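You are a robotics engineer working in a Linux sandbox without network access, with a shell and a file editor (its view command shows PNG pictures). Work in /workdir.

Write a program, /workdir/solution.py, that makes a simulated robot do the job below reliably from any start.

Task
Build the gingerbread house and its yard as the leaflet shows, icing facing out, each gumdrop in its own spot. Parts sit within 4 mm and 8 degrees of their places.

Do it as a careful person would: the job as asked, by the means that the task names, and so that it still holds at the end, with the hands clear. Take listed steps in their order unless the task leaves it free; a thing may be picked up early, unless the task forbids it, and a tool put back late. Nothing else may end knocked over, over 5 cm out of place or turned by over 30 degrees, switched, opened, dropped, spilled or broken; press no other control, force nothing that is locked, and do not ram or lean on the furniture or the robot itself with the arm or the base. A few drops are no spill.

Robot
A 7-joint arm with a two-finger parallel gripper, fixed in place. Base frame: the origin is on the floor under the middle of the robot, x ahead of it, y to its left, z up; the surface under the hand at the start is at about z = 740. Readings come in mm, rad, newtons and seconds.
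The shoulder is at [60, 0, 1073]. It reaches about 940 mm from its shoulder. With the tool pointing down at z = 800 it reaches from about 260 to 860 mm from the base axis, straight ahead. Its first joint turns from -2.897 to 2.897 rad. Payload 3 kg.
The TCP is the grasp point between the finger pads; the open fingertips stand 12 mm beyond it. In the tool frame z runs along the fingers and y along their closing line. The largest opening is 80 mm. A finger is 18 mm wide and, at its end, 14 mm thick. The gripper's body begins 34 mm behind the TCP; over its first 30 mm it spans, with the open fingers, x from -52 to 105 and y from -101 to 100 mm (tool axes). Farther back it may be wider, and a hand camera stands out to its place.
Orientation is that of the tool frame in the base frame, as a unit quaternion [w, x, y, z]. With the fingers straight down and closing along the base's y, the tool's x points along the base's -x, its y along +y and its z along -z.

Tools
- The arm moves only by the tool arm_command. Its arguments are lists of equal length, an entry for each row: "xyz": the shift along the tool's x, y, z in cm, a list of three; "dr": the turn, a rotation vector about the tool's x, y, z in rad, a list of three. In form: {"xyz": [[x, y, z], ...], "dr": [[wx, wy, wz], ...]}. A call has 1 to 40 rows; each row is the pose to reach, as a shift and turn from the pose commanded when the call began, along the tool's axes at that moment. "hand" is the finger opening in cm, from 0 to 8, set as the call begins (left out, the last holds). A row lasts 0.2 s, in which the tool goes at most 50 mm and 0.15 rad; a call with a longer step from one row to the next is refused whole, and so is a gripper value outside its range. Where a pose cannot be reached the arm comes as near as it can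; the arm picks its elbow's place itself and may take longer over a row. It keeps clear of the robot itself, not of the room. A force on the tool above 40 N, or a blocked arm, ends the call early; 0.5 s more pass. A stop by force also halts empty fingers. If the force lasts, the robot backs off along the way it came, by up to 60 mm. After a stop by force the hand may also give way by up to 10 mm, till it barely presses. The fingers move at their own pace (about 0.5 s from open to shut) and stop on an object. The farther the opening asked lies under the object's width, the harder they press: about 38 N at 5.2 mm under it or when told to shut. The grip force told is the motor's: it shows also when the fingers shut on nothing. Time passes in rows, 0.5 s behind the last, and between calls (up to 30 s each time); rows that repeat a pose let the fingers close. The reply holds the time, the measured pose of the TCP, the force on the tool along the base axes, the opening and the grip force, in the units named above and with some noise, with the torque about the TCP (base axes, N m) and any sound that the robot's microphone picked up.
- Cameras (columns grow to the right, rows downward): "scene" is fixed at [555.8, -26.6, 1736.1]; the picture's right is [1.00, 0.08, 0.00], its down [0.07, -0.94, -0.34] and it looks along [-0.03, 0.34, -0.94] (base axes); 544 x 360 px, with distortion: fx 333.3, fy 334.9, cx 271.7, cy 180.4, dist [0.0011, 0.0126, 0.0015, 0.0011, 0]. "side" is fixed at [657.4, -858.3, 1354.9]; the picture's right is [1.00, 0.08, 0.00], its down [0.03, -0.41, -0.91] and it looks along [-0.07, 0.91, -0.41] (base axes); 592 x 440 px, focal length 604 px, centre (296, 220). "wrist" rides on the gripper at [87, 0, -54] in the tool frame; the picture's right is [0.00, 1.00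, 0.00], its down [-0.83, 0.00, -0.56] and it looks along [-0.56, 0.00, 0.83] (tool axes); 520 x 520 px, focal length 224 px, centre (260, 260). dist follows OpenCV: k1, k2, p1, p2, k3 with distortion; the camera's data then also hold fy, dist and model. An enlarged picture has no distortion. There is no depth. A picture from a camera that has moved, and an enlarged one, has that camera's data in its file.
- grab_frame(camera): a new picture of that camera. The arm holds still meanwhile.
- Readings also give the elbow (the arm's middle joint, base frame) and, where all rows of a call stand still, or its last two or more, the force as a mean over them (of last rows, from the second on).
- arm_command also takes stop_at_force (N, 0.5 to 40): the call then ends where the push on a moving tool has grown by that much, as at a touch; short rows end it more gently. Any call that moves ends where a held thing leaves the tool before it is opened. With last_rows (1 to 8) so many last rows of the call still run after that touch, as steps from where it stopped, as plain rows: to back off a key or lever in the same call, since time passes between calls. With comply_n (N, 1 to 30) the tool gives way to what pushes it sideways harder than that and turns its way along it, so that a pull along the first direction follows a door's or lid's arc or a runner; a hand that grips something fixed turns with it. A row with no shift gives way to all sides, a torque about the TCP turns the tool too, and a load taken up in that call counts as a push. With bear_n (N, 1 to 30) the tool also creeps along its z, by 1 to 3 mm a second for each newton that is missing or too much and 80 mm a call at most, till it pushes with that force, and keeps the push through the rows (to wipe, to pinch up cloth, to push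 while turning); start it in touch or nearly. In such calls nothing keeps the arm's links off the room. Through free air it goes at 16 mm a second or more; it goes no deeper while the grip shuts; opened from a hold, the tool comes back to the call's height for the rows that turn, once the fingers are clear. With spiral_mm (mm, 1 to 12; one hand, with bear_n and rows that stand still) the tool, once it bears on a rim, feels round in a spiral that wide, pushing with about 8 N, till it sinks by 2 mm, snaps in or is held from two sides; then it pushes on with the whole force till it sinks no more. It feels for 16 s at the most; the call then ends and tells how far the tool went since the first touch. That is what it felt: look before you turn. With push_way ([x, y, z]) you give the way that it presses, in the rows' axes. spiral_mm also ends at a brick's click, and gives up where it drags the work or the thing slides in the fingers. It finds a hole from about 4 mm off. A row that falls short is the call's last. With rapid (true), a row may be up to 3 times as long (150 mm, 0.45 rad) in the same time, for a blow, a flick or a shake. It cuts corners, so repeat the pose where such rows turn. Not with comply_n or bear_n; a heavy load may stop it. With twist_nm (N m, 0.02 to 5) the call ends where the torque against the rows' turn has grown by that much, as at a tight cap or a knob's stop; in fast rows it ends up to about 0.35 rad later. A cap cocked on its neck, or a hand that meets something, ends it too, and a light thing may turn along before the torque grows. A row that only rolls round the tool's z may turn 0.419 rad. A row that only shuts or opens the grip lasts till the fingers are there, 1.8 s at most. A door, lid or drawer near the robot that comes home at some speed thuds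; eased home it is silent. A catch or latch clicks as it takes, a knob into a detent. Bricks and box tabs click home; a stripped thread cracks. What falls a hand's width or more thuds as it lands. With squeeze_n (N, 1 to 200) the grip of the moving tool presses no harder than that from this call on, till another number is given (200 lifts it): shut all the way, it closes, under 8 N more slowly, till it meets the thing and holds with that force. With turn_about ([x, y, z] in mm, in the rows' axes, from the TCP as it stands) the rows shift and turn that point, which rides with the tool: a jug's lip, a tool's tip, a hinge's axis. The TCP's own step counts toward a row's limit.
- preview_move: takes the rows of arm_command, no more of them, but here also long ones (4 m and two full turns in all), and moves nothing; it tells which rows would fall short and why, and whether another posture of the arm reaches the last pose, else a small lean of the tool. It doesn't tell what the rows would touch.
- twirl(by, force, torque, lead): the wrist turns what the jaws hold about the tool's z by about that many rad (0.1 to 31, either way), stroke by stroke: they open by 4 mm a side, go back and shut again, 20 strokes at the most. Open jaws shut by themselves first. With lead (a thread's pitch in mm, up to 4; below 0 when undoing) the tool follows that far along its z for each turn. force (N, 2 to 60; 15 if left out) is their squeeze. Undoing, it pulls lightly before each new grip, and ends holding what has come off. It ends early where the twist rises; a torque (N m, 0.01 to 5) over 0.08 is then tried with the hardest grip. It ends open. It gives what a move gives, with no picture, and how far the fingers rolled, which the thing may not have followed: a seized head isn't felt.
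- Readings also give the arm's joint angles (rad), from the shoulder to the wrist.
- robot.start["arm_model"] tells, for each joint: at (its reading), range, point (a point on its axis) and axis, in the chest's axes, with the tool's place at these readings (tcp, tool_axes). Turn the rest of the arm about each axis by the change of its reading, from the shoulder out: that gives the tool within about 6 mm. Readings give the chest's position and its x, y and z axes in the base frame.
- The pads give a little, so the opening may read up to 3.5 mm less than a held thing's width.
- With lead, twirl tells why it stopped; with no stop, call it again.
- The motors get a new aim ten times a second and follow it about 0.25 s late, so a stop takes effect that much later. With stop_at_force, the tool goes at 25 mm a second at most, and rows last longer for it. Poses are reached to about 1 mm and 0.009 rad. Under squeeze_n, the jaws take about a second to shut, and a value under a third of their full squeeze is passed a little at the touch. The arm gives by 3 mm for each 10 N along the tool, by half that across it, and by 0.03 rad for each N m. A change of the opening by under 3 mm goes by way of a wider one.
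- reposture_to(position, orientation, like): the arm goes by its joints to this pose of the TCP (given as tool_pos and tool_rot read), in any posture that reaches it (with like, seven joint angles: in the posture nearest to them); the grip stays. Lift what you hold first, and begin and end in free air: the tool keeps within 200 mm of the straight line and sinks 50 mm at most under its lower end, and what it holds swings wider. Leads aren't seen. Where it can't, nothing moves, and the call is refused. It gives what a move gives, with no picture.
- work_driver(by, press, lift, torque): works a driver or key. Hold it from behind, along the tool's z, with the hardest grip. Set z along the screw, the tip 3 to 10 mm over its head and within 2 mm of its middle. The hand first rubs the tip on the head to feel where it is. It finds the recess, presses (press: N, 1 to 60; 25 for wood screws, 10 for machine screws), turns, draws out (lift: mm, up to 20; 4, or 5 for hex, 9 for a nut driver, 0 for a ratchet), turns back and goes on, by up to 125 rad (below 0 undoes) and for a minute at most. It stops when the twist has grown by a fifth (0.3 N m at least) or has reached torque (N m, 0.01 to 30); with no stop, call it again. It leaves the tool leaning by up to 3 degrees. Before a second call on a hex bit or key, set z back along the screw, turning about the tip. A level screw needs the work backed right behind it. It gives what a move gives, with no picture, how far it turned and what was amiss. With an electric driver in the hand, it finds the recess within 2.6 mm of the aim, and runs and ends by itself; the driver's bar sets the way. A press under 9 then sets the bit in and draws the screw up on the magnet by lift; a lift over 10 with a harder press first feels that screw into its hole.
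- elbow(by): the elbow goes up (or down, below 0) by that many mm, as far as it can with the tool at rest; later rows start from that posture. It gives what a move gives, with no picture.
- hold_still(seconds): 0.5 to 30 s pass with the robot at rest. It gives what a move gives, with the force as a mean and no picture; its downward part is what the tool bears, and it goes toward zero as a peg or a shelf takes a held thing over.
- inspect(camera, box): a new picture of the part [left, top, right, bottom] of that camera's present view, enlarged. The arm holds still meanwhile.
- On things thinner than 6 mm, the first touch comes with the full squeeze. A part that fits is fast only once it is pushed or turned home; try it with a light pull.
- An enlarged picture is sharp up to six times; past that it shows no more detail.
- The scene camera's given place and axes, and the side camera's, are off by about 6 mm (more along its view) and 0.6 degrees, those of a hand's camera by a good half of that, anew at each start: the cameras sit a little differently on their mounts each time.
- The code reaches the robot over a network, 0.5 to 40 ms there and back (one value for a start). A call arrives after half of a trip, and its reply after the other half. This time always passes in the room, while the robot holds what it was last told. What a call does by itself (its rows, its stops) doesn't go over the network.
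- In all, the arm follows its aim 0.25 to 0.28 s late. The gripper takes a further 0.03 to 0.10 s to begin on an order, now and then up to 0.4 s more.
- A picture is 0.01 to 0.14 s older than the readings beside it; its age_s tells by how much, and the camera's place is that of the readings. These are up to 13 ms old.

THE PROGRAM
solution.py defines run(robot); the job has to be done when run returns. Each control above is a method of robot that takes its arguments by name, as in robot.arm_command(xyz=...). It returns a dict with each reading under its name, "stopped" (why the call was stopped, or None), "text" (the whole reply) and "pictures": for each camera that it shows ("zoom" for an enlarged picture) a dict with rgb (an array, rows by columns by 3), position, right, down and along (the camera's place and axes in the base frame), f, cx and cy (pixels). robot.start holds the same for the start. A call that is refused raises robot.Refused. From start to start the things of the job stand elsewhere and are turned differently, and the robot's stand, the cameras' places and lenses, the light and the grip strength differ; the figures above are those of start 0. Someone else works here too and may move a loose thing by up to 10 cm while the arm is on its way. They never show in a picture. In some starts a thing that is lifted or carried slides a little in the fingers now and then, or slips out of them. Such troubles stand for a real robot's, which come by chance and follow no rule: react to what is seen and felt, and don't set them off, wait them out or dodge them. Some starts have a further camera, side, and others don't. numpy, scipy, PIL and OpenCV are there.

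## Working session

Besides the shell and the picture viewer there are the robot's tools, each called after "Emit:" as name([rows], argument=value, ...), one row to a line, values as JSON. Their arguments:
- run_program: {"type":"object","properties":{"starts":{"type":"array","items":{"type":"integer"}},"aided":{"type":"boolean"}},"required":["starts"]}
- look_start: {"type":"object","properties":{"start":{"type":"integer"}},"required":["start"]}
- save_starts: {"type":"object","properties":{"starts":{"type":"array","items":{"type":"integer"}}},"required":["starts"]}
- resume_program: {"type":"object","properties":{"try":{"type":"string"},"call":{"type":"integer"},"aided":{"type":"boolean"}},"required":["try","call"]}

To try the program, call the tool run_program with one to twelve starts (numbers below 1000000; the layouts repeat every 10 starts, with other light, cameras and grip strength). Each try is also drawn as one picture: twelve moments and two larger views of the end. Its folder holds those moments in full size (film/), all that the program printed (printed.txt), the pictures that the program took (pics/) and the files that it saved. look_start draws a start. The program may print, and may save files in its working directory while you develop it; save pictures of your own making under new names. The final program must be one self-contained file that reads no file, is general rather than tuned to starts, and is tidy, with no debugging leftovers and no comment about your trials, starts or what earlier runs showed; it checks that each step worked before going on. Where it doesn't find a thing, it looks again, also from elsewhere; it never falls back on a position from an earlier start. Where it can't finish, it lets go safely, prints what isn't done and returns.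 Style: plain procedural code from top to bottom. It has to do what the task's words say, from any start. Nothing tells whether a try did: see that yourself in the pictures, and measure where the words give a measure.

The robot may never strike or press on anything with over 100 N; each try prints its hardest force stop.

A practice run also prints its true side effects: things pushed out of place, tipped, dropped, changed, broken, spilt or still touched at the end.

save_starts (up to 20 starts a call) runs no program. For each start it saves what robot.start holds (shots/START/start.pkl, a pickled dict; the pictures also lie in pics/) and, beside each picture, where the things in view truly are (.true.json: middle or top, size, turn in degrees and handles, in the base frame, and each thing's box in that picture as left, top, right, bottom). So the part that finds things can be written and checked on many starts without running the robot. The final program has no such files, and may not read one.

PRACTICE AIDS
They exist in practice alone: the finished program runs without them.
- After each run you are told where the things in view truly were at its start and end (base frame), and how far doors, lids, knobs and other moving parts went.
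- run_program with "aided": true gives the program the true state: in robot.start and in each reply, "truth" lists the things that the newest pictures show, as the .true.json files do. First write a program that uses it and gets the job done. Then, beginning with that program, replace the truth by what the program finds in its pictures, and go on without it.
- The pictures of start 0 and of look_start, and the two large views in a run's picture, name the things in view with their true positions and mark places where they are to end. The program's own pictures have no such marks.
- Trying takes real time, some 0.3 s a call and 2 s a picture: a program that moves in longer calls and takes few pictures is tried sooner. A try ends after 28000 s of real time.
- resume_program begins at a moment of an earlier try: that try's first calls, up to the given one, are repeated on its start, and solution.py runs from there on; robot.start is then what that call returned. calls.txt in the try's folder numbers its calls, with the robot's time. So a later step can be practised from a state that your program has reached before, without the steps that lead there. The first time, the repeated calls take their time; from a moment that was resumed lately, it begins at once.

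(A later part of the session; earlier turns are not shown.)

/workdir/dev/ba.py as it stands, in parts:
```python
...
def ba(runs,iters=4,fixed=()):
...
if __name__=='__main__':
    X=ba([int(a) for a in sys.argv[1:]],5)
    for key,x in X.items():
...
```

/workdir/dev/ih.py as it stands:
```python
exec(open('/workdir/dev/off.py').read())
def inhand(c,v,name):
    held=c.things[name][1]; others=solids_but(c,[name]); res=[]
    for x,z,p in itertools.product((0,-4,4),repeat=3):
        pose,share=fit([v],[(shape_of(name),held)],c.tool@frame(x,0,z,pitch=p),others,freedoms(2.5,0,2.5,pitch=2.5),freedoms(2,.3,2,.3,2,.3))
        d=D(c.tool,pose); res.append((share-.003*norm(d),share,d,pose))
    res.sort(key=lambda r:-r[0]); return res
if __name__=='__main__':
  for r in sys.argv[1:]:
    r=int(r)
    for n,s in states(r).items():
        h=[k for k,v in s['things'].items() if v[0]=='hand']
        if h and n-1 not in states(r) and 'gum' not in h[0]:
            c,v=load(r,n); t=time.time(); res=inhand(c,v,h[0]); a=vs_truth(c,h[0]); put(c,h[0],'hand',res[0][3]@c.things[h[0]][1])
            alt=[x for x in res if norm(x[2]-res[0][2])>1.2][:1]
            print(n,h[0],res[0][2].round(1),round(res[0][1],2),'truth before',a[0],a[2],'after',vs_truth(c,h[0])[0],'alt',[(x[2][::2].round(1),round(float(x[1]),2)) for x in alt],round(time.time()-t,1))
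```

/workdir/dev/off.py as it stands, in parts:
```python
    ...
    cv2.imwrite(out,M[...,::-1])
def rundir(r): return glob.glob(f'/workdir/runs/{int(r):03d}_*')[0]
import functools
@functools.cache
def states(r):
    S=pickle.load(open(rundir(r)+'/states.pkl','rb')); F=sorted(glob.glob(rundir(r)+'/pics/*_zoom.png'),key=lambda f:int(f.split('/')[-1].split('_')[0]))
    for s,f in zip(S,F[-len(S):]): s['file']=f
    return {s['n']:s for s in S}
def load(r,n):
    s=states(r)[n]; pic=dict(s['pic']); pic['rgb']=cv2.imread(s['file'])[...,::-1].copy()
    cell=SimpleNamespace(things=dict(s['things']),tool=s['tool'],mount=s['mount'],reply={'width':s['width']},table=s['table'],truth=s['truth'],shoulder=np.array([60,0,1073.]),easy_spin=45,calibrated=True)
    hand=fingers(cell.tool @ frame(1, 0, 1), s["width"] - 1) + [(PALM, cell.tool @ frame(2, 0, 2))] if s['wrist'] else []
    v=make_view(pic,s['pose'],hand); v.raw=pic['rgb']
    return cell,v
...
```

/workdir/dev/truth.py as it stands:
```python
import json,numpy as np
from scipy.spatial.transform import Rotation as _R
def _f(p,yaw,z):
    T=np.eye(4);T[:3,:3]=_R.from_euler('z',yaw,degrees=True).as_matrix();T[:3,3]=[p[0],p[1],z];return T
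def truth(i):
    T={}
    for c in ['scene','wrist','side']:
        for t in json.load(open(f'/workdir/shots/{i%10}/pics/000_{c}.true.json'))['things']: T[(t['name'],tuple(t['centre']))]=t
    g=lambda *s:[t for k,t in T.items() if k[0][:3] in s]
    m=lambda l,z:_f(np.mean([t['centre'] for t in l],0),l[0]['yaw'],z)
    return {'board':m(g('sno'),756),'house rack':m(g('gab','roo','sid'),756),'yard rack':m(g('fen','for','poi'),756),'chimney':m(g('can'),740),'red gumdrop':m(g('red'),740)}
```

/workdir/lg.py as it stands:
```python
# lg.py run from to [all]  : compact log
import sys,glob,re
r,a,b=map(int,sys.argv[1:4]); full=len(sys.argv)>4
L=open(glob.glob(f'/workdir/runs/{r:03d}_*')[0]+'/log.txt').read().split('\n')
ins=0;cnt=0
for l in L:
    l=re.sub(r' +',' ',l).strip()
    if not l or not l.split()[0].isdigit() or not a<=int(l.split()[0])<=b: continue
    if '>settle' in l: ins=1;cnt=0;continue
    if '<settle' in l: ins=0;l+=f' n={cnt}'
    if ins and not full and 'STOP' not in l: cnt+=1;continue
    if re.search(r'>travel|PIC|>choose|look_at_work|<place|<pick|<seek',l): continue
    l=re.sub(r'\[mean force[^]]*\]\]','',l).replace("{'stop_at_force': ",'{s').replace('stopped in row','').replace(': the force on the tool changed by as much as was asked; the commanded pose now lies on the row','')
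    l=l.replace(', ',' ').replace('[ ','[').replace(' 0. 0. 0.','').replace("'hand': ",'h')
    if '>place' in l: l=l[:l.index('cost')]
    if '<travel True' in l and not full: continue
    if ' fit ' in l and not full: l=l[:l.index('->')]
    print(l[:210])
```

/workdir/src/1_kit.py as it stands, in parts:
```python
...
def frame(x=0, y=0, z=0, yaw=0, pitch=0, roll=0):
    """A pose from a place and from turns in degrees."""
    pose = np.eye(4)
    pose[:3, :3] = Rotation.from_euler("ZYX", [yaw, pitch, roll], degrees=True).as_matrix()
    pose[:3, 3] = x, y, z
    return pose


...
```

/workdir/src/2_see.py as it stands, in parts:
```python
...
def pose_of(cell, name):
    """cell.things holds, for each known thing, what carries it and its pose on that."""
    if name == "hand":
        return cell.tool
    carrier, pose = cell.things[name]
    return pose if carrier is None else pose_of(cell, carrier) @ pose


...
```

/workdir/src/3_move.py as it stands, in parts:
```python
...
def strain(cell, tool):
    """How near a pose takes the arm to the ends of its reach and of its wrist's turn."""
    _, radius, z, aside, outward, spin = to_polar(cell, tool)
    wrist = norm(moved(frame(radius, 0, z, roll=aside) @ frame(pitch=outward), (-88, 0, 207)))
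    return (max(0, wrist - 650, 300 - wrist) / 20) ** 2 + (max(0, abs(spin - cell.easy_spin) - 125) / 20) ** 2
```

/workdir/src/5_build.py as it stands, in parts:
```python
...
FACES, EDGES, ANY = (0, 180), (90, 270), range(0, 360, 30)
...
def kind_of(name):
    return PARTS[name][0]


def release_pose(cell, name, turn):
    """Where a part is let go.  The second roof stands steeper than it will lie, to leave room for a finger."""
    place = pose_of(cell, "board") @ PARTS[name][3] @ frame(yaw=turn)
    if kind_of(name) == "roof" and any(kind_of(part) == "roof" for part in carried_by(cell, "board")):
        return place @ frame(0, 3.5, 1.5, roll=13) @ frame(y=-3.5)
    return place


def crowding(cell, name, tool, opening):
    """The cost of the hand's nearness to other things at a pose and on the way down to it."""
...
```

Emit:
run_program(starts=[0,1,2,3,4], aided=true)

```text
start 0: the program ran to its end; ended at 673 s after 400 calls; force stops 0; side effects: none; picture: runs/013_start0/film.png
truly, at the start (base frame, mm): snow board middle [526.0, 258.0, 748.0], turned -45.0 degrees; side wall cookie middle [306.0, 403.0, 778.0], turned -42.0 degrees; gable cookie middle [429.0, 540.0, 803.0], turned -42.0 degrees; roof cookie middle [367.0, 471.0, 786.0], turned -42.0 degrees; fence cookie middle [731.0, 181.0, 766.0], turned -50.0 degrees; peppermint stick middle [809.0, 181.0, 776.0], turned -50.0 degrees; side wall cookie middle [337.0, 437.0, 778.0], turned -42.0 degrees; gable cookie middle [460.0, 574.0, 803.0], turned -42.0 degrees; roof cookie middle [398.0, 506.0, 786.0], turned -42.0 degrees; fence cookie middle [788.0, 112.0, 766.0], turned -50.0 degrees; peppermint stick middle [841.0, 143.0, 776.0], turned -50.0 degrees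; door cookie middle [774.0, 224.0, 773.0], turned -50.0 degrees; forked tree cookie middle [823.0, 258.0, 783.0], turned -50.0 degrees; pointed tree cookie middle [881.0, 189.0, 790.0], turned -50.0 degrees; candy chimney middle [651.0, -42.0, 760.0], turned 79.0 degrees; red gumdrop middle [550.0, 46.0, 751.0], turned 13.0 degrees
truly, at the end (base frame, mm): snow board middle [526.0, 258.0, 748.0], turned -45.0 degrees; side wall cookie middle [498.0, 336.0, 778.0], turned -136.0 degrees; gable cookie middle [498.0, 272.0, 803.0], turned -46.0 degrees; roof cookie middle [552.0, 281.0, 833.0], turned 45.0 degrees; fence cookie middle [405.0, 258.0, 766.0], turned -45.0 degrees; peppermint stick middle [450.0, 268.0, 776.0], turned -16.0 degrees; side wall cookie middle [561.0, 272.0, 778.0], turned 44.0 degrees; gable cookie middle [562.0, 336.0, 803.0], turned 134.0 degrees; roof cookie middle [508.0, 327.0, 833.0], turned -135.0 degrees; fence cookie middle [483.0, 180.0, 766.0], turned -45.0 degrees; peppermint stick middle [494.0, 224.0, 776.0], turned -45.0 degrees; door cookie middle [490.0, 265.0, 773.0], turned -45.0 degrees; forked tree cookie middle [588.0, 196.0, 783.0], turned 135.0 degrees; pointed tree cookie middle [588.0, 195.0, 800.0], turned 44.0 degrees; candy chimney middle [530.0, 304.0, 877.0], turned 135.0 degrees; red gumdrop middle [408.0, 308.0, 761.0], turned 57.0 degrees
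real 666 cpu 52

start 1: the program ran to its end; ended at 298 s after 193 calls; force stops 0; side effects: gb purple is still touched; picture: runs/013_start1/film.png
truly, at the start (base frame, mm): snow board middle [258.0, 452.0, 748.0], turned 101.0 degrees; side wall cookie middle [-13.0, 429.0, 778.0], turned -11.0 degrees; gable cookie middle [23.0, 609.0, 803.0], turned -11.0 degrees; roof cookie middle [5.0, 519.0, 786.0], turned -11.0 degrees; fence cookie middle [459.0, 470.0, 766.0], turned 3.0 degrees; peppermint stick middle [506.0, 532.0, 776.0], turned 3.0 degrees; side wall cookie middle [-4.0, 474.0, 778.0], turned -11.0 degrees; gable cookie middle [32.0, 654.0, 803.0], turned -11.0 degrees; roof cookie middle [14.0, 564.0, 786.0], turned -11.0 degrees; fence cookie middle [549.0, 475.0, 766.0], turned 3.0 degrees; peppermint stick middle [556.0, 535.0, 776.0], turned 3.0 degrees; door cookie middle [451.0, 529.0, 773.0], turned 3.0 degrees; forked tree cookie middle [453.0, 589.0, 783.0], turned 3.0 degrees; pointed tree cookie middle [543.0, 594.0, 790.0], turned 3.0 degrees; candy chimney middle [458.0, 658.0, 760.0], turned -47.0 degrees; red gumdrop middle [679.0, 479.0, 751.0], turned -51.0 degrees
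truly, at the end (base frame, mm): snow board middle [258.0, 452.0, 748.0], turned 101.0 degrees; side wall cookie middle [238.0, 372.0, 778.0], turned 11.0 degrees; gable cookie middle [274.0, 425.0, 803.0], turned 101.0 degrees; roof cookie middle [5.0, 519.0, 786.0], turned -11.0 degrees; fence cookie middle [460.0, 470.0, 766.0], turned 3.0 degrees; peppermint stick middle [507.0, 532.0, 776.0], turned 3.0 degrees; side wall cookie middle [221.0, 459.0, 778.0], turned -170.0 degrees; gable cookie middle [185.0, 408.0, 803.0], turned -79.0 degrees; roof cookie middle [14.0, 564.0, 786.0], turned -11.0 degrees; fence cookie middle [550.0, 475.0, 766.0], turned 3.0 degrees; peppermint stick middle [556.0, 535.0, 776.0], turned 3.0 degrees; door cookie middle [284.0, 426.0, 773.0], turned 101.0 degrees; forked tree cookie middle [453.0, 589.0, 783.0], turned 3.0 degrees; pointed tree cookie middle [543.0, 594.0, 790.0], turned 3.0 degrees; candy chimney middle [458.0, 658.0, 760.0], turned -47.0 degrees; red gumdrop middle [679.0, 479.0, 751.0], turned -51.0 degrees
Stopped: the purple gumdrop does not go in
real 281 cpu 16

start 2: the program ran to its end; ended at 291 s after 205 calls; force stops 0; side effects: none; picture: runs/013_start2/film.png
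truly, at the start (base frame, mm): snow board middle [589.0, 262.0, 748.0], turned -115.0 degrees; side wall cookie middle [375.0, 403.0, 778.0], turned -43.0 degrees; gable cookie middle [502.0, 537.0, 803.0], turned -43.0 degrees; roof cookie middle [438.0, 470.0, 786.0], turned -43.0 degrees; fence cookie middle [765.0, 100.0, 766.0], turned -34.0 degrees; peppermint stick middle [840.0, 122.0, 776.0], turned -34.0 degrees; side wall cookie middle [407.0, 437.0, 778.0], turned -43.0 degrees; gable cookie middle [533.0, 570.0, 803.0], turned -43.0 degrees; roof cookie middle [470.0, 504.0, 786.0], turned -43.0 degrees; fence cookie middle [840.0, 50.0, 766.0], turned -34.0 degrees; peppermint stick middle [881.0, 94.0, 776.0], turned -34.0 degrees; door cookie middle [794.0, 153.0, 773.0], turned -34.0 degrees; forked tree cookie middle [831.0, 200.0, 783.0], turned -34.0 degrees; pointed tree cookie middle [906.0, 150.0, 790.0], turned -34.0 degrees; candy chimney middle [657.0, -54.0, 760.0], turned 157.0 degrees; red gumdrop middle [647.0, 28.0, 751.0], turned 79.0 degrees
truly, at the end (base frame, mm): snow board middle [589.0, 262.0, 748.0], turned -115.0 degrees; side wall cookie middle [652.0, 315.0, 778.0], turned 155.0 degrees; gable cookie middle [592.0, 294.0, 803.0], turned -115.0 degrees; roof cookie middle [439.0, 470.0, 786.0], turned -43.0 degrees; fence cookie middle [764.0, 101.0, 766.0], turned -34.0 degrees; peppermint stick middle [839.0, 123.0, 776.0], turned -34.0 degrees; side wall cookie middle [614.0, 234.0, 778.0], turned -25.0 degrees; gable cookie middle [674.0, 255.0, 803.0], turned 65.0 degrees; roof cookie middle [470.0, 503.0, 786.0], turned -43.0 degrees; fence cookie middle [839.0, 51.0, 766.0], turned -34.0 degrees; peppermint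 stick middle [881.0, 95.0, 776.0], turned -34.0 degrees; door cookie middle [583.0, 298.0, 773.0], turned -115.0 degrees; forked tree cookie middle [831.0, 200.0, 783.0], turned -34.0 degrees; pointed tree cookie middle [906.0, 150.0, 790.0], turned -34.0 degrees; candy chimney middle [657.0, -54.0, 760.0], turned 157.0 degrees; red gumdrop middle [647.0, 28.0, 751.0], turned 79.0 degrees
Stopped: there is no way to hold the green gumdrop
real 288 cpu 19

start 3: the program ran to its end; ended at 266 s after 174 calls; force stops 0; side effects: gb door is still touched; picture: runs/013_start3/film.png
truly, at the start (base frame, mm): snow board middle [535.0, 147.0, 748.0], turned -42.0 degrees; side wall cookie middle [274.0, 279.0, 778.0], turned -38.0 degrees; gable cookie middle [387.0, 424.0, 803.0], turned -38.0 degrees; roof cookie middle [330.0, 351.0, 786.0], turned -38.0 degrees; fence cookie middle [668.0, -9.0, 766.0], turned -44.0 degrees; peppermint stick middle [746.0, -2.0, 776.0], turned -44.0 degrees; side wall cookie middle [302.0, 315.0, 778.0], turned -38.0 degrees; gable cookie middle [415.0, 460.0, 803.0], turned -38.0 degrees; roof cookie middle [359.0, 387.0, 786.0], turned -38.0 degrees; fence cookie middle [732.0, -72.0, 766.0], turned -44.0 degrees; peppermint stick middle [781.0, -37.0, 776.0], turned -44.0 degrees; door cookie middle [707.0, 37.0, 773.0], turned -44.0 degrees; forked tree cookie middle [752.0, 76.0, 783.0], turned -44.0 degrees; pointed tree cookie middle [816.0, 13.0, 790.0], turned -44.0 degrees; candy chimney middle [865.0, -129.0, 760.0], turned -169.0 degrees; red gumdrop middle [522.0, -42.0, 751.0], turned -143.0 degrees
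truly, at the end (base frame, mm): snow board middle [535.0, 147.0, 748.0], turned -42.0 degrees; side wall cookie middle [507.0, 227.0, 784.0], turned -133.0 degrees; gable cookie middle [512.0, 165.0, 803.0], turned -42.0 degrees; roof cookie middle [331.0, 351.0, 786.0], turned -38.0 degrees; fence cookie middle [668.0, -10.0, 766.0], turned -44.0 degrees; peppermint stick middle [746.0, -2.0, 776.0], turned -44.0 degrees; side wall cookie middle [573.0, 167.0, 784.0], turned 48.0 degrees; gable cookie middle [572.0, 232.0, 803.0], turned 138.0 degrees; roof cookie middle [359.0, 387.0, 786.0], turned -38.0 degrees; fence cookie middle [732.0, -73.0, 766.0], turned -44.0 degrees; peppermint stick middle [782.0, -37.0, 776.0], turned -44.0 degrees; door cookie middle [506.0, 159.0, 866.0], turned -43.0 degrees; forked tree cookie middle [752.0, 76.0, 783.0], turned -44.0 degrees; pointed tree cookie middle [816.0, 13.0, 790.0], turned -44.0 degrees; candy chimney middle [865.0, -129.0, 760.0], turned -169.0 degrees; red gumdrop middle [522.0, -42.0, 751.0], turned -143.0 degrees
Stopped: the board was lost
real 259 cpu 11

start 4: the program ran to its end; ended at 179 s after 123 calls; force stops 0; side effects: gb wall0 is still touched; picture: runs/013_start4/film.png
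truly, at the start (base frame, mm): snow board middle [503.0, 248.0, 748.0], turned 61.0 degrees; side wall cookie middle [182.0, 315.0, 778.0], turned -47.0 degrees; gable cookie middle [317.0, 441.0, 803.0], turned -47.0 degrees; roof cookie middle [249.0, 378.0, 786.0], turned -47.0 degrees; fence cookie middle [549.0, -1.0, 766.0], turned -54.0 degrees; peppermint stick middle [627.0, -5.0, 776.0], turned -54.0 degrees; side wall cookie middle [216.0, 346.0, 778.0], turned -47.0 degrees; gable cookie middle [350.0, 472.0, 803.0], turned -47.0 degrees; roof cookie middle [283.0, 409.0, 786.0], turned -47.0 degrees; fence cookie middle [602.0, -73.0, 766.0], turned -54.0 degrees; peppermint stick middle [656.0, -46.0, 776.0], turned -54.0 degrees; door cookie middle [594.0, 39.0, 773.0], turned -54.0 degrees; forked tree cookie middle [645.0, 70.0, 783.0], turned -54.0 degrees; pointed tree cookie middle [699.0, -2.0, 790.0], turned -54.0 degrees; candy chimney middle [515.0, -103.0, 760.0], turned 130.0 degrees; red gumdrop middle [796.0, -215.0, 751.0], turned 31.0 degrees
truly, at the end (base frame, mm): snow board middle [503.0, 248.0, 748.0], turned 61.0 degrees; side wall cookie middle [435.0, 199.0, 791.0], turned -29.0 degrees; gable cookie middle [503.0, 214.0, 803.0], turned 61.0 degrees; roof cookie middle [249.0, 376.0, 786.0], turned -47.0 degrees; fence cookie middle [549.0, -1.0, 766.0], turned -54.0 degrees; peppermint stick middle [627.0, -5.0, 776.0], turned -54.0 degrees; side wall cookie middle [215.0, 345.0, 778.0], turned -47.0 degrees; gable cookie middle [414.0, 263.0, 803.0], turned -119.0 degrees; roof cookie middle [283.0, 408.0, 786.0], turned -47.0 degrees; fence cookie middle [602.0, -73.0, 766.0], turned -54.0 degrees; peppermint stick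 middle [656.0, -46.0, 776.0], turned -54.0 degrees; door cookie middle [594.0, 39.0, 773.0], turned -54.0 degrees; forked tree cookie middle [645.0, 70.0, 783.0], turned -54.0 degrees; pointed tree cookie middle [699.0, -2.0, 790.0], turned -54.0 degrees; candy chimney middle [515.0, -103.0, 760.0], turned 130.0 degrees; red gumdrop middle [796.0, -215.0, 751.0], turned 31.0 degrees
Stopped: the left wall does not go in
real 166 cpu 8
```

```bash
cd /workdir && python3 - <<'E'
s=open('dev/off.py').read()
s=s.replace("def rundir(r): return glob.glob(f'/workdir/runs/{int(r):03d}_*')[0]","def rundir(r):\n    a,_,b=str(r).partition('.'); return glob.glob(f'/workdir/runs/{int(a):03d}_'+(f'start{b}' if b else '*'))[0]")
open('dev/off.py','w').write(s)
s=open('lg.py').read()
s=s.replace("r,a,b=map(int,sys.argv[1:4])","r,_,q=sys.argv[1].partition('.');a,b=map(int,sys.argv[2:4])").replace("f'/workdir/runs/{r:03d}_*'","f'/workdir/runs/{int(r):03d}_'+(f'start{q}' if q else '*')")
s=s.replace("    l=l.replace(', ',' ')","    l=re.sub(r': the force on the tool changed[^T]*',' ',l)\n    l=l.replace(', ',' ')")
open('lg.py','w').write(s)
for f in ('dev/ih.py','dev/ba.py'):
    s=open(f).read().replace("    r=int(r)\n","").replace("[int(a) for a in sys.argv[1:]]","sys.argv[1:]"); open(f,'w').write(s)
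E
python3 lg.py 13.4 88 112; echo; python3 lg.py 13.3 105 174 | grep -v settle
```

```text
88 . 2 [436.5 199.7 879.6] F [-0.1 0.0 -0.7] w 6.5 {s5} T[-0.4 0.1 -0.1] 0
88 <settle True [-0.57 -0.04 0.44 0.25 -0.25 -0.04] n=0
89 . 11 [438.3 199.4 841.9] F [0.2 0.3 0.1] w 6.5 {s5} T[-0.2 0.4 -0.4] 0
90 . 4 [436.8 200.2 842.1] F [-0.5 -0.7 0.2] w 6.5 {s10} T[0.1 -0. -0.6] 1
91 . 8 [437.1 198.8 816.9] F [0.6 0.1 -1.0] w 6.5 {s5} T[-0.1 0.1 -0.4] 0
96 <settle True [0.66 0.03 0.34 0.01 -0.09 0.35] n=5
97 . 4 [437.9 198.1 810.5] F [-0.7 0.3 0.5] w 6.5 {s4} STOP  4 T[0.2 -0.1 0. ] 0 [4's line as far along as the tool got]
98 . 2 [438.2 197.6 815.5] F [0.3 0.9 -0.7] w 6.5 T[-0.3 0.2 0. ] 0
99 <settle True [-0.06 -0.03 0.54 0.01 -0.09 0.35] n=1
100 . 4 [437.7 200.4 810.5] F [-0.1 -0.7 0.9] w 6.5 {s4} STOP  4 T[0.6 -0.3 0. ] 0 [4's line as far along as the tool got]
101 . 2 [437.4 200.6 814.0] F [0.1 0.0 -0.3] w 6.5 T[0. -0.8 -0.5] 0
109 <settle True [0.18 -0.27 -0.26 0.01 -0.09 0.35] n=8
110 . 5 [437.6 200.1 810.0] F [-0.3 0.7 -0.4] w 6.5 {s4} STOP  5 T[-0.4 -0.4 -0.5] 0 [5's line as far along as the tool got]
111 . 2 [436.9 201.0 814.0] F [0.2 0.7 0.3] w 6.5 T[0.2 -0. -0.5] 0

105 . 7 [504.5 224.5 852.8] F [0.1 -0.3 0.3] w 15.5
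106 fit board 4 [-0.3 0.04 -0.01] share 0.78 
106 fit wall 1 [-0.31 -0.89 -0.45 -1.11 0.03 -0.01] share 0.78 
106 >pick right wall
107 <choose_grip cost 0.7 grip [0. 0. 46. 180. 0. 180.] turn 0
108 . 25 [302.5 314.4 861.7] F [-0.6 0.2 0.1] w 21.6 {h2.1}
109 fit house rack 4 [0.69 0.06 0.07] share 0.72 
110 . 3 [302.3 316.0 837.9] F [0.3 0.3 -0.2] w 21.6
111 . 10 [302.6 314.5 803.8] F [0.5 -0.6 -0.1] w 21.6 {s5}
113 . 3 [302.7 314.5 802.6] F [-0.4 0.5 0.8] w 6.7 {h0.0} 
114 . 9 [303.3 314.6 862.4] F [0.0 -0.2 0.5] w 6.7 T[-0.1 0.2 -0.4] 0
114 >place right wall 
115 . 26 [569.0 164.4 892.6] F [0.4 0.2 -0.2] w 6.7 T[-0.1 -0.2 -0.6] 0
116 fit wall 1 [0.05 -0.05 0.29 -0.1 0.11 -0.25] share 0.87 
117 fit board 4 [0.1 -0.11 -0.09] share 0.7 
117 INHAND [0.05 -0.05 0.29 -0.1 0.11 -0.25] best share 0.89
120 . 11 [571.1 163.8 842.0] F [0.5 0.7 -0.2] w 6.7 {s5} T[-0.3 -0.1 0.3] 0
121 . 4 [569.7 164.1 843.2] F [0.2 0.5 -0.2] w 6.7 {s10} T[-0.1 0.5 0.1] 0
122 . 8 [569.4 164.4 819.2] F [-0.3 0.5 1.0] w 6.7 {s5} T[-0.1 0. 0.1] 0
128 . 5 [570.7 164.3 810.4] F [-1.1 1.0 0.8] w 6.7 {s4} STOP  5 T[-0.3 0.3 -0.1] 0 [5's line as far along as the tool got]
129 . 2 [570.6 164.2 814.4] F [0.3 0.5 -0.3] w 6.7 T[-0.1 0.3 -0.1] 0
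130 . 5 [571.3 163.9 810.6] F [-0.1 0.5 0.4] w 6.7 {s4} STOP  5 T[0.3 0.2 -0.3] 0 [5's line as far along as the tool got]
131 . 2 [571.3 163.7 814.2] F [-0.3 -0.1 0.8] w 6.7 T[0.5 0.4 0.1] 0
138 . 4 [570.0 164.6 810.4] F [0.8 -0.6 2.1] w 6.7 {s4} T[0. -0.4 -0.1] 0
139 . 2 [570.2 164.4 813.1] F [0.5 0.2 -0.6] w 6.7 T[0. -0.1 0.2] 0
143 . 4 [570.9 163.9 810.5] F [-0.9 0.2 0.6] w 6.7 {s4} STOP  4 T[-0.1 0.7 -0.2] 0 [4's line as far along as the tool got]
144 . 2 [570.8 164.0 813.5] F [-0.4 0.6 0.4] w 6.7 T[-0.1 0.6 -0.2] 0
148 . 4 [571.0 165.0 811.7] F [0.1 -0.5 -0.4] w 6.7 {s4} STOP  4 T[0.4 0. -0.4] 0 [4's line as far along as the tool got]
149 . 2 [571.1 165.1 816.1] F [-0.6 0.8 -0.6] w 6.7 T[0.3 0. 0.2] 0
158 . 5 [569.5 163.8 810.2] F [0.0 0.7 -0.2] w 6.7 {s4} STOP  5 T[-0.5 -0.1 0.1] 0 [5's line as far along as the tool got]
159 . 8 [570.0 163.2 802.6] F [-0.1 0.3 0.4] w 6.7 {s6} STOP  8 T[0.3 -0.1 -0.3] 0 [8's line as far along as the tool got]
160 . 3 [570.0 163.2 802.6] F [0.0 0.6 0.0] w 15.6 {h1.5} T[0.3 -0.1 -0.3] 0 
161 . 7 [570.4 163.7 852.9] F [-0.1 -0.6 0.9] w 15.6
162 fit board 5 [0.44 -0.38 -0.03] share 0.63 
162 fit wall 1 [1.31 0.02 -1.05 -0.05 -1.09 0.12] share 0.83 
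162 >pick door
163 <choose_grip cost 13.8 grip [0. -10. 22. 90. -20. 180.] turn 0
164 . 37 [699.7 29.7 837.5] F [0.5 -0.3 0.5] w 44.7 {h4.4}
165 fit yard rack 8 [0.01 -0.01 -0.16] share 0.69 
166 . 3 [699.8 29.3 814.7] F [-0.1 0.0 -0.4] w 44.7
167 . 11 [698.2 29.0 778.1] F [0.6 -0.5 0.1] w 44.7 {s5}
169 . 3 [699.9 28.9 779.0] F [-0.8 -0.2 1.1] w 29.3 {h0.0} 
170 . 9 [699.5 28.6 839.4] F [-0.1 0.2 -0.3] w 29.3 T[0.3 0.6 -0.6] 1
170 >place door 
171 . 40 [552.5 123.7 1030.1] F [-0.7 -1.2 0.2] w 29.2 T[-0.2 2.4 -6.8] 20
172 . 21 [493.0 144.9 867.5] F [-0.4 -1.3 5.6] w 29.2 T[0.7 8.5 4.3] 79
173 fit door 1 [-0.06 -0.07 -0.06 0.07 -0. -0. ] share 0.37 
174 fit board 5 [-0.64 -0.37 0.01] share 0.41 
```

```bash
cd /workdir && sed -i "s/l=re.sub(r': the force on the tool changed\[^T\]\*',' ',l)/l=re.sub(r\"\\\\[ ?\\\\d+'s line[^]]*\\\\]\",'',l)/" lg.py && cat > slides.py <<'E'
import sys,glob,re,numpy as np
for d in sorted(glob.glob(f'/workdir/runs/{int(sys.argv[1]):03d}_*')):
    prev=None;pl=''
    for l in open(d+'/log.txt'):
        if '>pick' in l: nm=l.split('>pick')[1].strip(); prev=np.zeros(3)
        m=re.search(r' T\[([^]]*)\] (\d+)',l)
        if m:
            t=np.array(m[1].split(),float)
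            if np.linalg.norm(t-prev)>1.7: print(d.split('start')[1],nm,re.sub(' +',' ',l)[:130].strip(),'prev',prev)
            prev=t
        if 'INHAND' in l:
            v=np.array(re.search(r'\[([^]]*)\]',l)[1].split(),float)
            if np.linalg.norm(v)>1.3: print('   ',d.split('start')[1],nm,re.sub(' +',' ',l).strip())
E
python3 slides.py 13; python3 lg.py 13.1 140 175; python3 lg.py 13.2 195 210 | cut -c1-200 | tail -5
```

```text
    0 purple gumdrop 143 INHAND [ 2.04 -0.09 -1.21 -0. -3.11 0. ] best share 0.92
    0 green gumdrop 168 INHAND [ 2.51 -0.02 -1.18 0.1 -5.08 0.04] best share 0.91
    0 yellow gumdrop 190 INHAND [ 1.62 -0.07 -1.83 -0. -4.11 0. ] best share 0.86
    0 red gumdrop 216 INHAND [ 1.64 -0.11 -1.14 0.01 -0.95 0.01] best share 0.92
0 red gumdrop 217 . 7 [407.6, 307.1, 780.4] F [0.4, -0.9, 0.6] w 16.7 {'stop_at_force': 5} T[-1.1 0. -1.9] 1 prev [ 1.  -0.3 -0.4]
    0 pointed tree 308 INHAND [-0.8 -0.18 0.51 -0.5 1.17 -0.01] best share 0.91
    0 left fence 370 INHAND [-0.08 -0.13 -0.09 -0.05 -2.37 -0.12] best share 0.73
    0 right fence 392 INHAND [ 0.65 -0.16 -0.39 0.01 -2.21 -0.02] best share 0.8
    1 purple gumdrop 161 INHAND [ 2.03 0.27 -1.71 -0.03 -6.41 0. ] best share 0.85
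    2 purple gumdrop 167 INHAND [ 1.93 0.24 -0.95 -0.06 -1.86 -0.03] best share 0.93
3 door 171 . 40 [552.5, 123.7, 1030.1] F [-0.7, -1.2, 0.2] w 29.2 T[-0.2 2.4 -6.8] 20 prev [ 0.3  0.6 -0.6]
3 door 172 . 21 [493.0, 144.9, 867.5] F [-0.4, -1.3, 5.6] w 29.2 T[0.7 8.5 4.3] 79 prev [-0.2  2.4 -6.8]
140 . 26 [293.0 430.4 868.4] F [1.2 0.2 0.4] w 29.3 T[0.4 0.1 0.9] 0
141 fit door 1 [-0.05 0.28 -0.65 -0.04 -0.02 0.03] share 0.84 
142 fit board 5 [-0.44 -0.18 -0.02] share 0.86 
142 INHAND [-0.05 0.28 -0.65 -0.04 -0.02 0.03] best share 0.87
143 . 20 [293.5 428.5 794.3] F [-0.2 0.0 0.1] w 29.3 {s5} T[0.6 -0. 0.4] 0
146 <settle True [0.18 -0.11 -0.32 -0.1 0.04 -0.1 ] n=3
147 . 5 [293.4 427.8 783.7] F [-0.2 2.0 0.0] w 29.3 {s4} T[0.3 -0.1 0. ] 0
148 . 7 [293.1 427.8 778.3] F [-0.6 0.0 1.2] w 29.3 {s6} STOP  7: the force on the tool changed by as much as was asked; the commanded pose now lies on the ro T[0.2 -0.3 0.4] 0 
149 . 3 [293.1 427.8 778.3] F [0.4 0.1 -0.2] w 38.2 {h3.8} T[0.2 -0.3 0.4] 0 
150 . 7 [294.2 428.0 828.0] F [0.6 -1.0 -0.5] w 38.2
151 fit board 6 [0.22 0.2 -0.06] share 0.8 
151 fit door 1 [0.77 6.75 -3.23 -2.13 0.13 -0.51] share 0.76 
151 >pick purple gumdrop
152 <choose_grip cost 7.1 grip [0. 0. 19. -120. 10. 180.] turn 300
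153 . 32 [550.1 338.1 817.4] F [-0.1 -0.3 0.3] w 32.3 {h3.25}
154 fit gumdrop 1 [0.16 0.12 0. ] share 0.87 
155 . 3 [551.9 338.4 797.2] F [0.2 -0.9 -0.1] w 32.3
156 . 11 [551.0 337.3 758.1] F [-0.1 0.3 0.0] w 32.3 {s5}
156 <settle True [1.07 -0.02 0.7 0.06 -0.43 0.02] n=0
157 . 3 [551.1 337.2 758.1] F [-0.5 -0.2 0.2] w 17.2 {h0.0} 
158 . 9 [550.8 338.6 817.1] F [-0.6 -0.4 -0.6] w 17.2
158 >place purple gumdrop 
159 . 25 [207.0 321.0 801.4] F [0.0 0.0 0.3] w 17.2
160 fit gumdrop 1 [-0.22 0.33 -0.33 -0.03 -0.01 0. ] share 0.73 
161 fit board 6 [0.29 -0.04 0.1 ] share 0.72 
161 INHAND [2.03 0.27 -1.71 -0.03 -6.41 0. ] best share 0.85
162 . 7 [206.2 323.0 777.5] F [0.4 -0.7 0.8] w 17.2 {s5}
163 <settle True [-0.31 -0.08 -0.54 0.29 -0.27 -0.21] n=1
164 . 5 [205.8 323.4 772.4] F [0.3 -0.9 0.9] w 17.2 {s4} STOP  4: the force on the tool changed by as much as was asked; the commanded pose now lies on the ro 
165 . 2 [205.2 322.8 776.1] F [-0.3 0.1 -0.6] w 17.2
168 <settle True [0.11 -0.2 -0.77 -0.14 0.1 0.21] n=3
169 . 5 [207.0 323.1 773.3] F [-0.3 -0.4 0.0] w 17.2 {s4} STOP  4: the force on the tool changed by as much as was asked; the commanded pose now lies on the ro 
170 . 2 [207.7 323.9 776.6] F [-0.2 0.0 0.5] w 17.2
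201 SHORT row 11 12 13 14 15 (row 11: the arm is stretched; short by 32.0 mm and 0.017 rad; another posture of the arm reaches the last pose)
202 SHORT row 11 12 13 14 15 (row 11: the arm is stretched; short by 35.0 mm and 0.017 rad; another posture of the arm reaches the last pose)
203 SHORT row 14 15 16 17 18 (row 14: the arm is stretched; short by 35.0 mm and 0.017 rad; another posture of the arm reaches the last pose)
204 SHORT row 13 14 15 16 (row 13: joint 7 at its end (1 is at the shoulder); short by 112.0 mm and 0.087 rad; another posture of the arm reaches the last pose)
205 SHORT row 11 12 13 (row 11: the arm is stretched; short by 39.0 mm and 0.017 rad; another posture of the arm reaches the last pose)
```

```bash
cd /workdir && python3 - <<'E'
s=open('lg.py').read()
s=s.replace("    l=re.sub(r'\\[mean force","    l=re.sub(r\"stopped in row (\\d+): the force on the tool changed.*?on the ro\\w*\",r'\\1',l);l=re.sub(r'\\[stopped in row[^]]*\\]','',l)\n    l=re.sub(r'\\[mean force")
open('lg.py','w').write(s)
E
grep -E "<travel|<choose|SHORT" runs/013_start2/log.txt | sed 's/  */ /g' | cut -c1-150 | awk '$1>20' | sed 's/\] \[.*/]/' | head -44; grep "fit gumdrop\|fit leaflet\|fit chim" runs/013_start2/log.txt | sed 's/  */ /g' | head -8;  grep "fit leaflet" runs/013_*/log.txt | sed 's/  */ /g'
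```

```text
 21 <travel True [0.168, 0.578, -0.014, 1.346, 0.012, 1.22, -0.01]
 23 <travel True [0.483, 0.599, 0.148, 1.321, -0.091, 1.225, 0.051]
 25 <travel True [0.019, 0.579, -0.077, 1.344, 0.042, 1.222, -0.024]
 27 <travel True [-0.009, 0.593, -0.091, 1.33, 0.051, 1.222, -0.024]
 29 <travel True [0.361, -0.613, 0.148, 2.768, 0.108, 0.979, -0.084]
 31 <travel True [0.077, -0.023, -0.026, 2.206, -0.005, 0.963, 0.002]
 33 <travel True [0.01, -0.003, -0.091, 2.18, 0.002, 0.962, 0.0]
 35 <choose_grip cost 0.8 grip [ 0. 0. 88. 180. 0. 180.] turn 0
 36 <travel True [0.766, 0.789, 0.155, 1.33, -0.131, 1.033, 1.702]
 42 <travel True [0.141, 0.611, 0.283, 1.74, -0.215, 0.826, -0.613]
 55 <choose_grip cost 0.1 grip [ 0. 0. 88. 0. 0. 180.] turn 0
 56 <travel True [0.445, 0.714, 0.539, 1.574, -0.419, 0.969, -1.272]
 62 <travel True [0.204, 0.468, 0.307, 1.99, -0.206, 0.716, -0.497]
 76 <choose_grip cost 0.5 grip [ 0. 0. 46. 0. 0. 180.] turn 0
 77 <travel True [0.374, 0.283, 0.513, 2.36, -0.257, 0.55, -1.293]
 85 <travel True [0.311, 0.586, 0.202, 1.717, -0.152, 0.852, 0.709]
 110 <choose_grip cost 0.3 grip [ 0. 0. 46. 0. 0. 180.] turn 0
 111 <travel True [0.401, 0.405, 0.49, 2.185, -0.316, 0.621, -1.269]
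 117 <travel True [0.026, 0.428, 0.387, 2.021, -0.236, 0.737, -2.461]
 136 <choose_grip cost 3.9 grip [ 0. -10. 22. -90. 40. -180.] turn 0
 137 <travel True [-0.304, 0.874, 0.552, 1.681, 0.555, 0.302, -1.499]
 144 <travel True [1.058, 0.457, -0.485, 2.161, -1.098, 0.447, 2.07]
 157 <choose_grip cost 18.8 grip [ 0. 0. 19. -30. -10. 180.] turn 0
 158 <travel True [0.084, 1.218, -0.227, 0.831, 0.155, 0.956, -2.683]
 165 <travel True [0.716, 1.072, -0.372, 1.122, 0.332, 1.176, -0.274]
 182 SHORT row 12, 13 (row 12: the arm is stretched; short by 56.0 mm and 0.052 rad; another posture of the arm reaches the last pose)
 183 SHORT row 15, 16, 17 (row 15: the arm is stretched; short by 21.0 mm and 0.017 rad; another posture of the arm reaches the last pose)
 184 SHORT row 9, 10 (row 9: the arm is stretched; short by 53.0 mm and 0.017 rad; another posture of the arm reaches the last pose)
 185 SHORT row 9, 10 (row 9: the arm is stretched; short by 58.0 mm and 0.035 rad; another posture of the arm reaches the last pose)
 186 SHORT row 13, 14, 15 (row 13: the arm is stretched; short by 40.0 mm and 0.017 rad; another posture of the arm reaches the last pose)
 187 SHORT row 9, 10 (row 9: the arm is stretched; short by 63.0 mm and 0.035 rad; another posture of the arm reaches the last pose)
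 188 SHORT row 13, 14, 15 (row 13: joint 7 at its end (1 is at the shoulder); short by 28.0 mm and 0.017 rad; another posture of the arm reaches the l
 189 SHORT row 10, 11 (row 10: the arm is stretched; short by 76.0 mm and 0.035 rad; another posture of the arm reaches the last pose)
 190 SHORT row 12, 13, 14 (row 12: the arm is stretched; short by 52.0 mm and 0.035 rad; another posture of the arm reaches the last pose)
 191 SHORT row 8, 9, 10, 11 (row 8: the arm is stretched; short by 8.0 mm and 0.0 rad; another posture of the arm reaches the last pose)
 192 SHORT row 12, 13, 14, 15 (row 12: the arm is stretched; short by 65.0 mm and 0.035 rad; another posture of the arm reaches the last pose)
 193 SHORT row 11, 12 (row 11: the arm is stretched; short by 115.0 mm and 0.07 rad; another posture of the arm reaches the last pose)
 194 SHORT row 8, 9, 10 (row 8: the arm is stretched; short by 28.0 mm and 0.017 rad; another posture of the arm reaches the last pose)
 195 SHORT row 8, 9, 10, 11 (row 8: the arm is stretched; short by 34.0 mm and 0.017 rad; another posture of the arm reaches the last pose)
 196 SHORT row 11, 12, 13, 14, 15 (row 11: the arm is stretched; short by 13.0 mm and 0.0 rad; another posture of the arm reaches the last pose)
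 197 SHORT row 13, 14, 15, 16 (row 13: the arm is stretched; short by 60.0 mm and 0.035 rad; another posture of the arm reaches the last pose)
 198 SHORT row 12, 13, 14, 15, 16 (row 12: the arm is stretched; short by 20.0 mm and 0.017 rad; another posture of the arm reaches the last pose)
 199 SHORT row 9, 10, 11, 12 (row 9: the arm is stretched; short by 58.0 mm and 0.052 rad; another posture of the arm reaches the last pose)
 200 SHORT row 11, 12, 13, 14, 15 (row 11: the arm is stretched; short by 28.0 mm and 0.017 rad; another posture of the arm reaches the last pose)
 24 fit leaflet 1 [ 6.11 -7.24 4.78 -0.03 0. 2.11] share 0.99 -> [778.7 466.6 744.5 -45.9 0. -0. ]
 26 fit gumdrop 1 [-1.53 4.52 0. 0. 0. 0. ] share 0.89 -> [878.5 -33.5 739.7 0. 0. 0. ]
 28 fit gumdrop 1 [-2.62 3.9 0. 0. 0. 0. ] share 0.92 -> [913.4 -70.1 739.7 0. 0. 0. ]
 30 fit gumdrop 1 [-1.56 -2.72 0. 0. 0. 0. ] share 0.83 -> [377.4 175.3 739.7 0. 0. 0. ]
 32 fit gumdrop 1 [1.23 5.61 0. 0. 0. 0. ] share 0.92 -> [647.2 27.6 739.7 0. 0. 0. ]
 34 fit chimney 1 [ 2.04 -1.01 0. 0. 0. 6.73] share 0.85 -> [656.7 -54.1 739.7 156.7 0. 0. ]
 34 fit chimney 1 [-0.58 3.01 0. 0. 0. 13.4 ] share 0.15 -> [ 660. -58.3 739.7 -136.6 0. 0. ]
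 34 fit chimney 1 [ -4.77 5.68 0. 0. 0. -25.42] share 0.29 -> [ 663.7 -51.2 739.7 -115.4 0. 0. ]
runs/013_start0/log.txt: 24 fit leaflet 1 [ 7. -6.77 4.61 0.03 0.02 1.25] share 1.0 -> [659. 562.3 745.2 -50.8 0. 0. ]
runs/013_start1/log.txt: 24 fit leaflet 1 [ 0.87 1.45 4.54 -0.05 -0.14 -1. ] share 0.96 -> [316.8 741.5 744.5 3. -0.1 -0. ]
runs/013_start2/log.txt: 24 fit leaflet 1 [ 6.11 -7.24 4.78 -0.03 0. 2.11] share 0.99 -> [778.7 466.6 744.5 -45.9 0. -0. ]
runs/013_start3/log.txt: 24 fit leaflet 1 [-10.56 -0.78 -0.21 -0.22 0.42 -1.39] share 0.86 -> [636.4 347.3 740.3 -49.4 0.4 -0.2]
runs/013_start4/log.txt: 24 fit leaflet 1 [-13.03 -0.04 -0.63 -0.15 0.43 -1.76] share 0.88 -> [633.4 411.6 739.9 -37.8 0.4 -0.2]
```

```bash
cd /workdir && wc -l src/*.py && python3 - <<'E'
exec(open('dev/off.py').read())
n=max(states('13.2')); c,v=load('13.2',n); name='green gumdrop'
kind=kind_of(name);pose=pose_of(c,name)
for lean in range(-50,51,10):
    a=[];b=[]
    for yaw in ANY:
        g=frame(0,0,19,yaw=yaw,pitch=lean,roll=180)
        t0=pose@g;t1=release_pose(c,name,0)@g
        a.append((strain(c,t0),crowding(c,name,t0,32)));b.append((strain(c,t1),crowding(c,name,t1,26)))
    a=np.array(a);b=np.array(b)
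    print(lean,'pick',a[a.sum(1).argmin()],'minstrain',a[:,0].min().round(1),'place',b[b.sum(1).argmin()],np.isfinite(b[:,1]).sum())
E
```

```text
  257 src/1_kit.py
  294 src/2_see.py
  121 src/3_move.py
  122 src/4_find.py
  184 src/5_build.py
  978 total
-50 pick [4.41 0.04] minstrain 4.3 place [46.5  inf] 0
-40 pick [5.3 0. ] minstrain 4.6 place [26.45   inf] 0
-30 pick [6.86 0.  ] minstrain 6.9 place [11.88   inf] 0
-20 pick [12.38  0.  ] minstrain 12.4 place [3.15  inf] 0
-10 pick [22.85  0.  ] minstrain 22.8 place [0.03 3.36] 1
0 pick [39.51  0.  ] minstrain 39.5 place [ 0. inf] 0
10 pick [22.3  0. ] minstrain 22.3 place [5.14 3.36] 1
20 pick [11.82  0.  ] minstrain 11.8 place [ 0. inf] 0
30 pick [6.27 0.  ] minstrain 6.3 place [ 0. inf] 0
40 pick [192.16    inf] minstrain 3.9 place [ 0. inf] 0
50 pick [247.97    inf] minstrain 3.6 place [ 0. inf] 0
```

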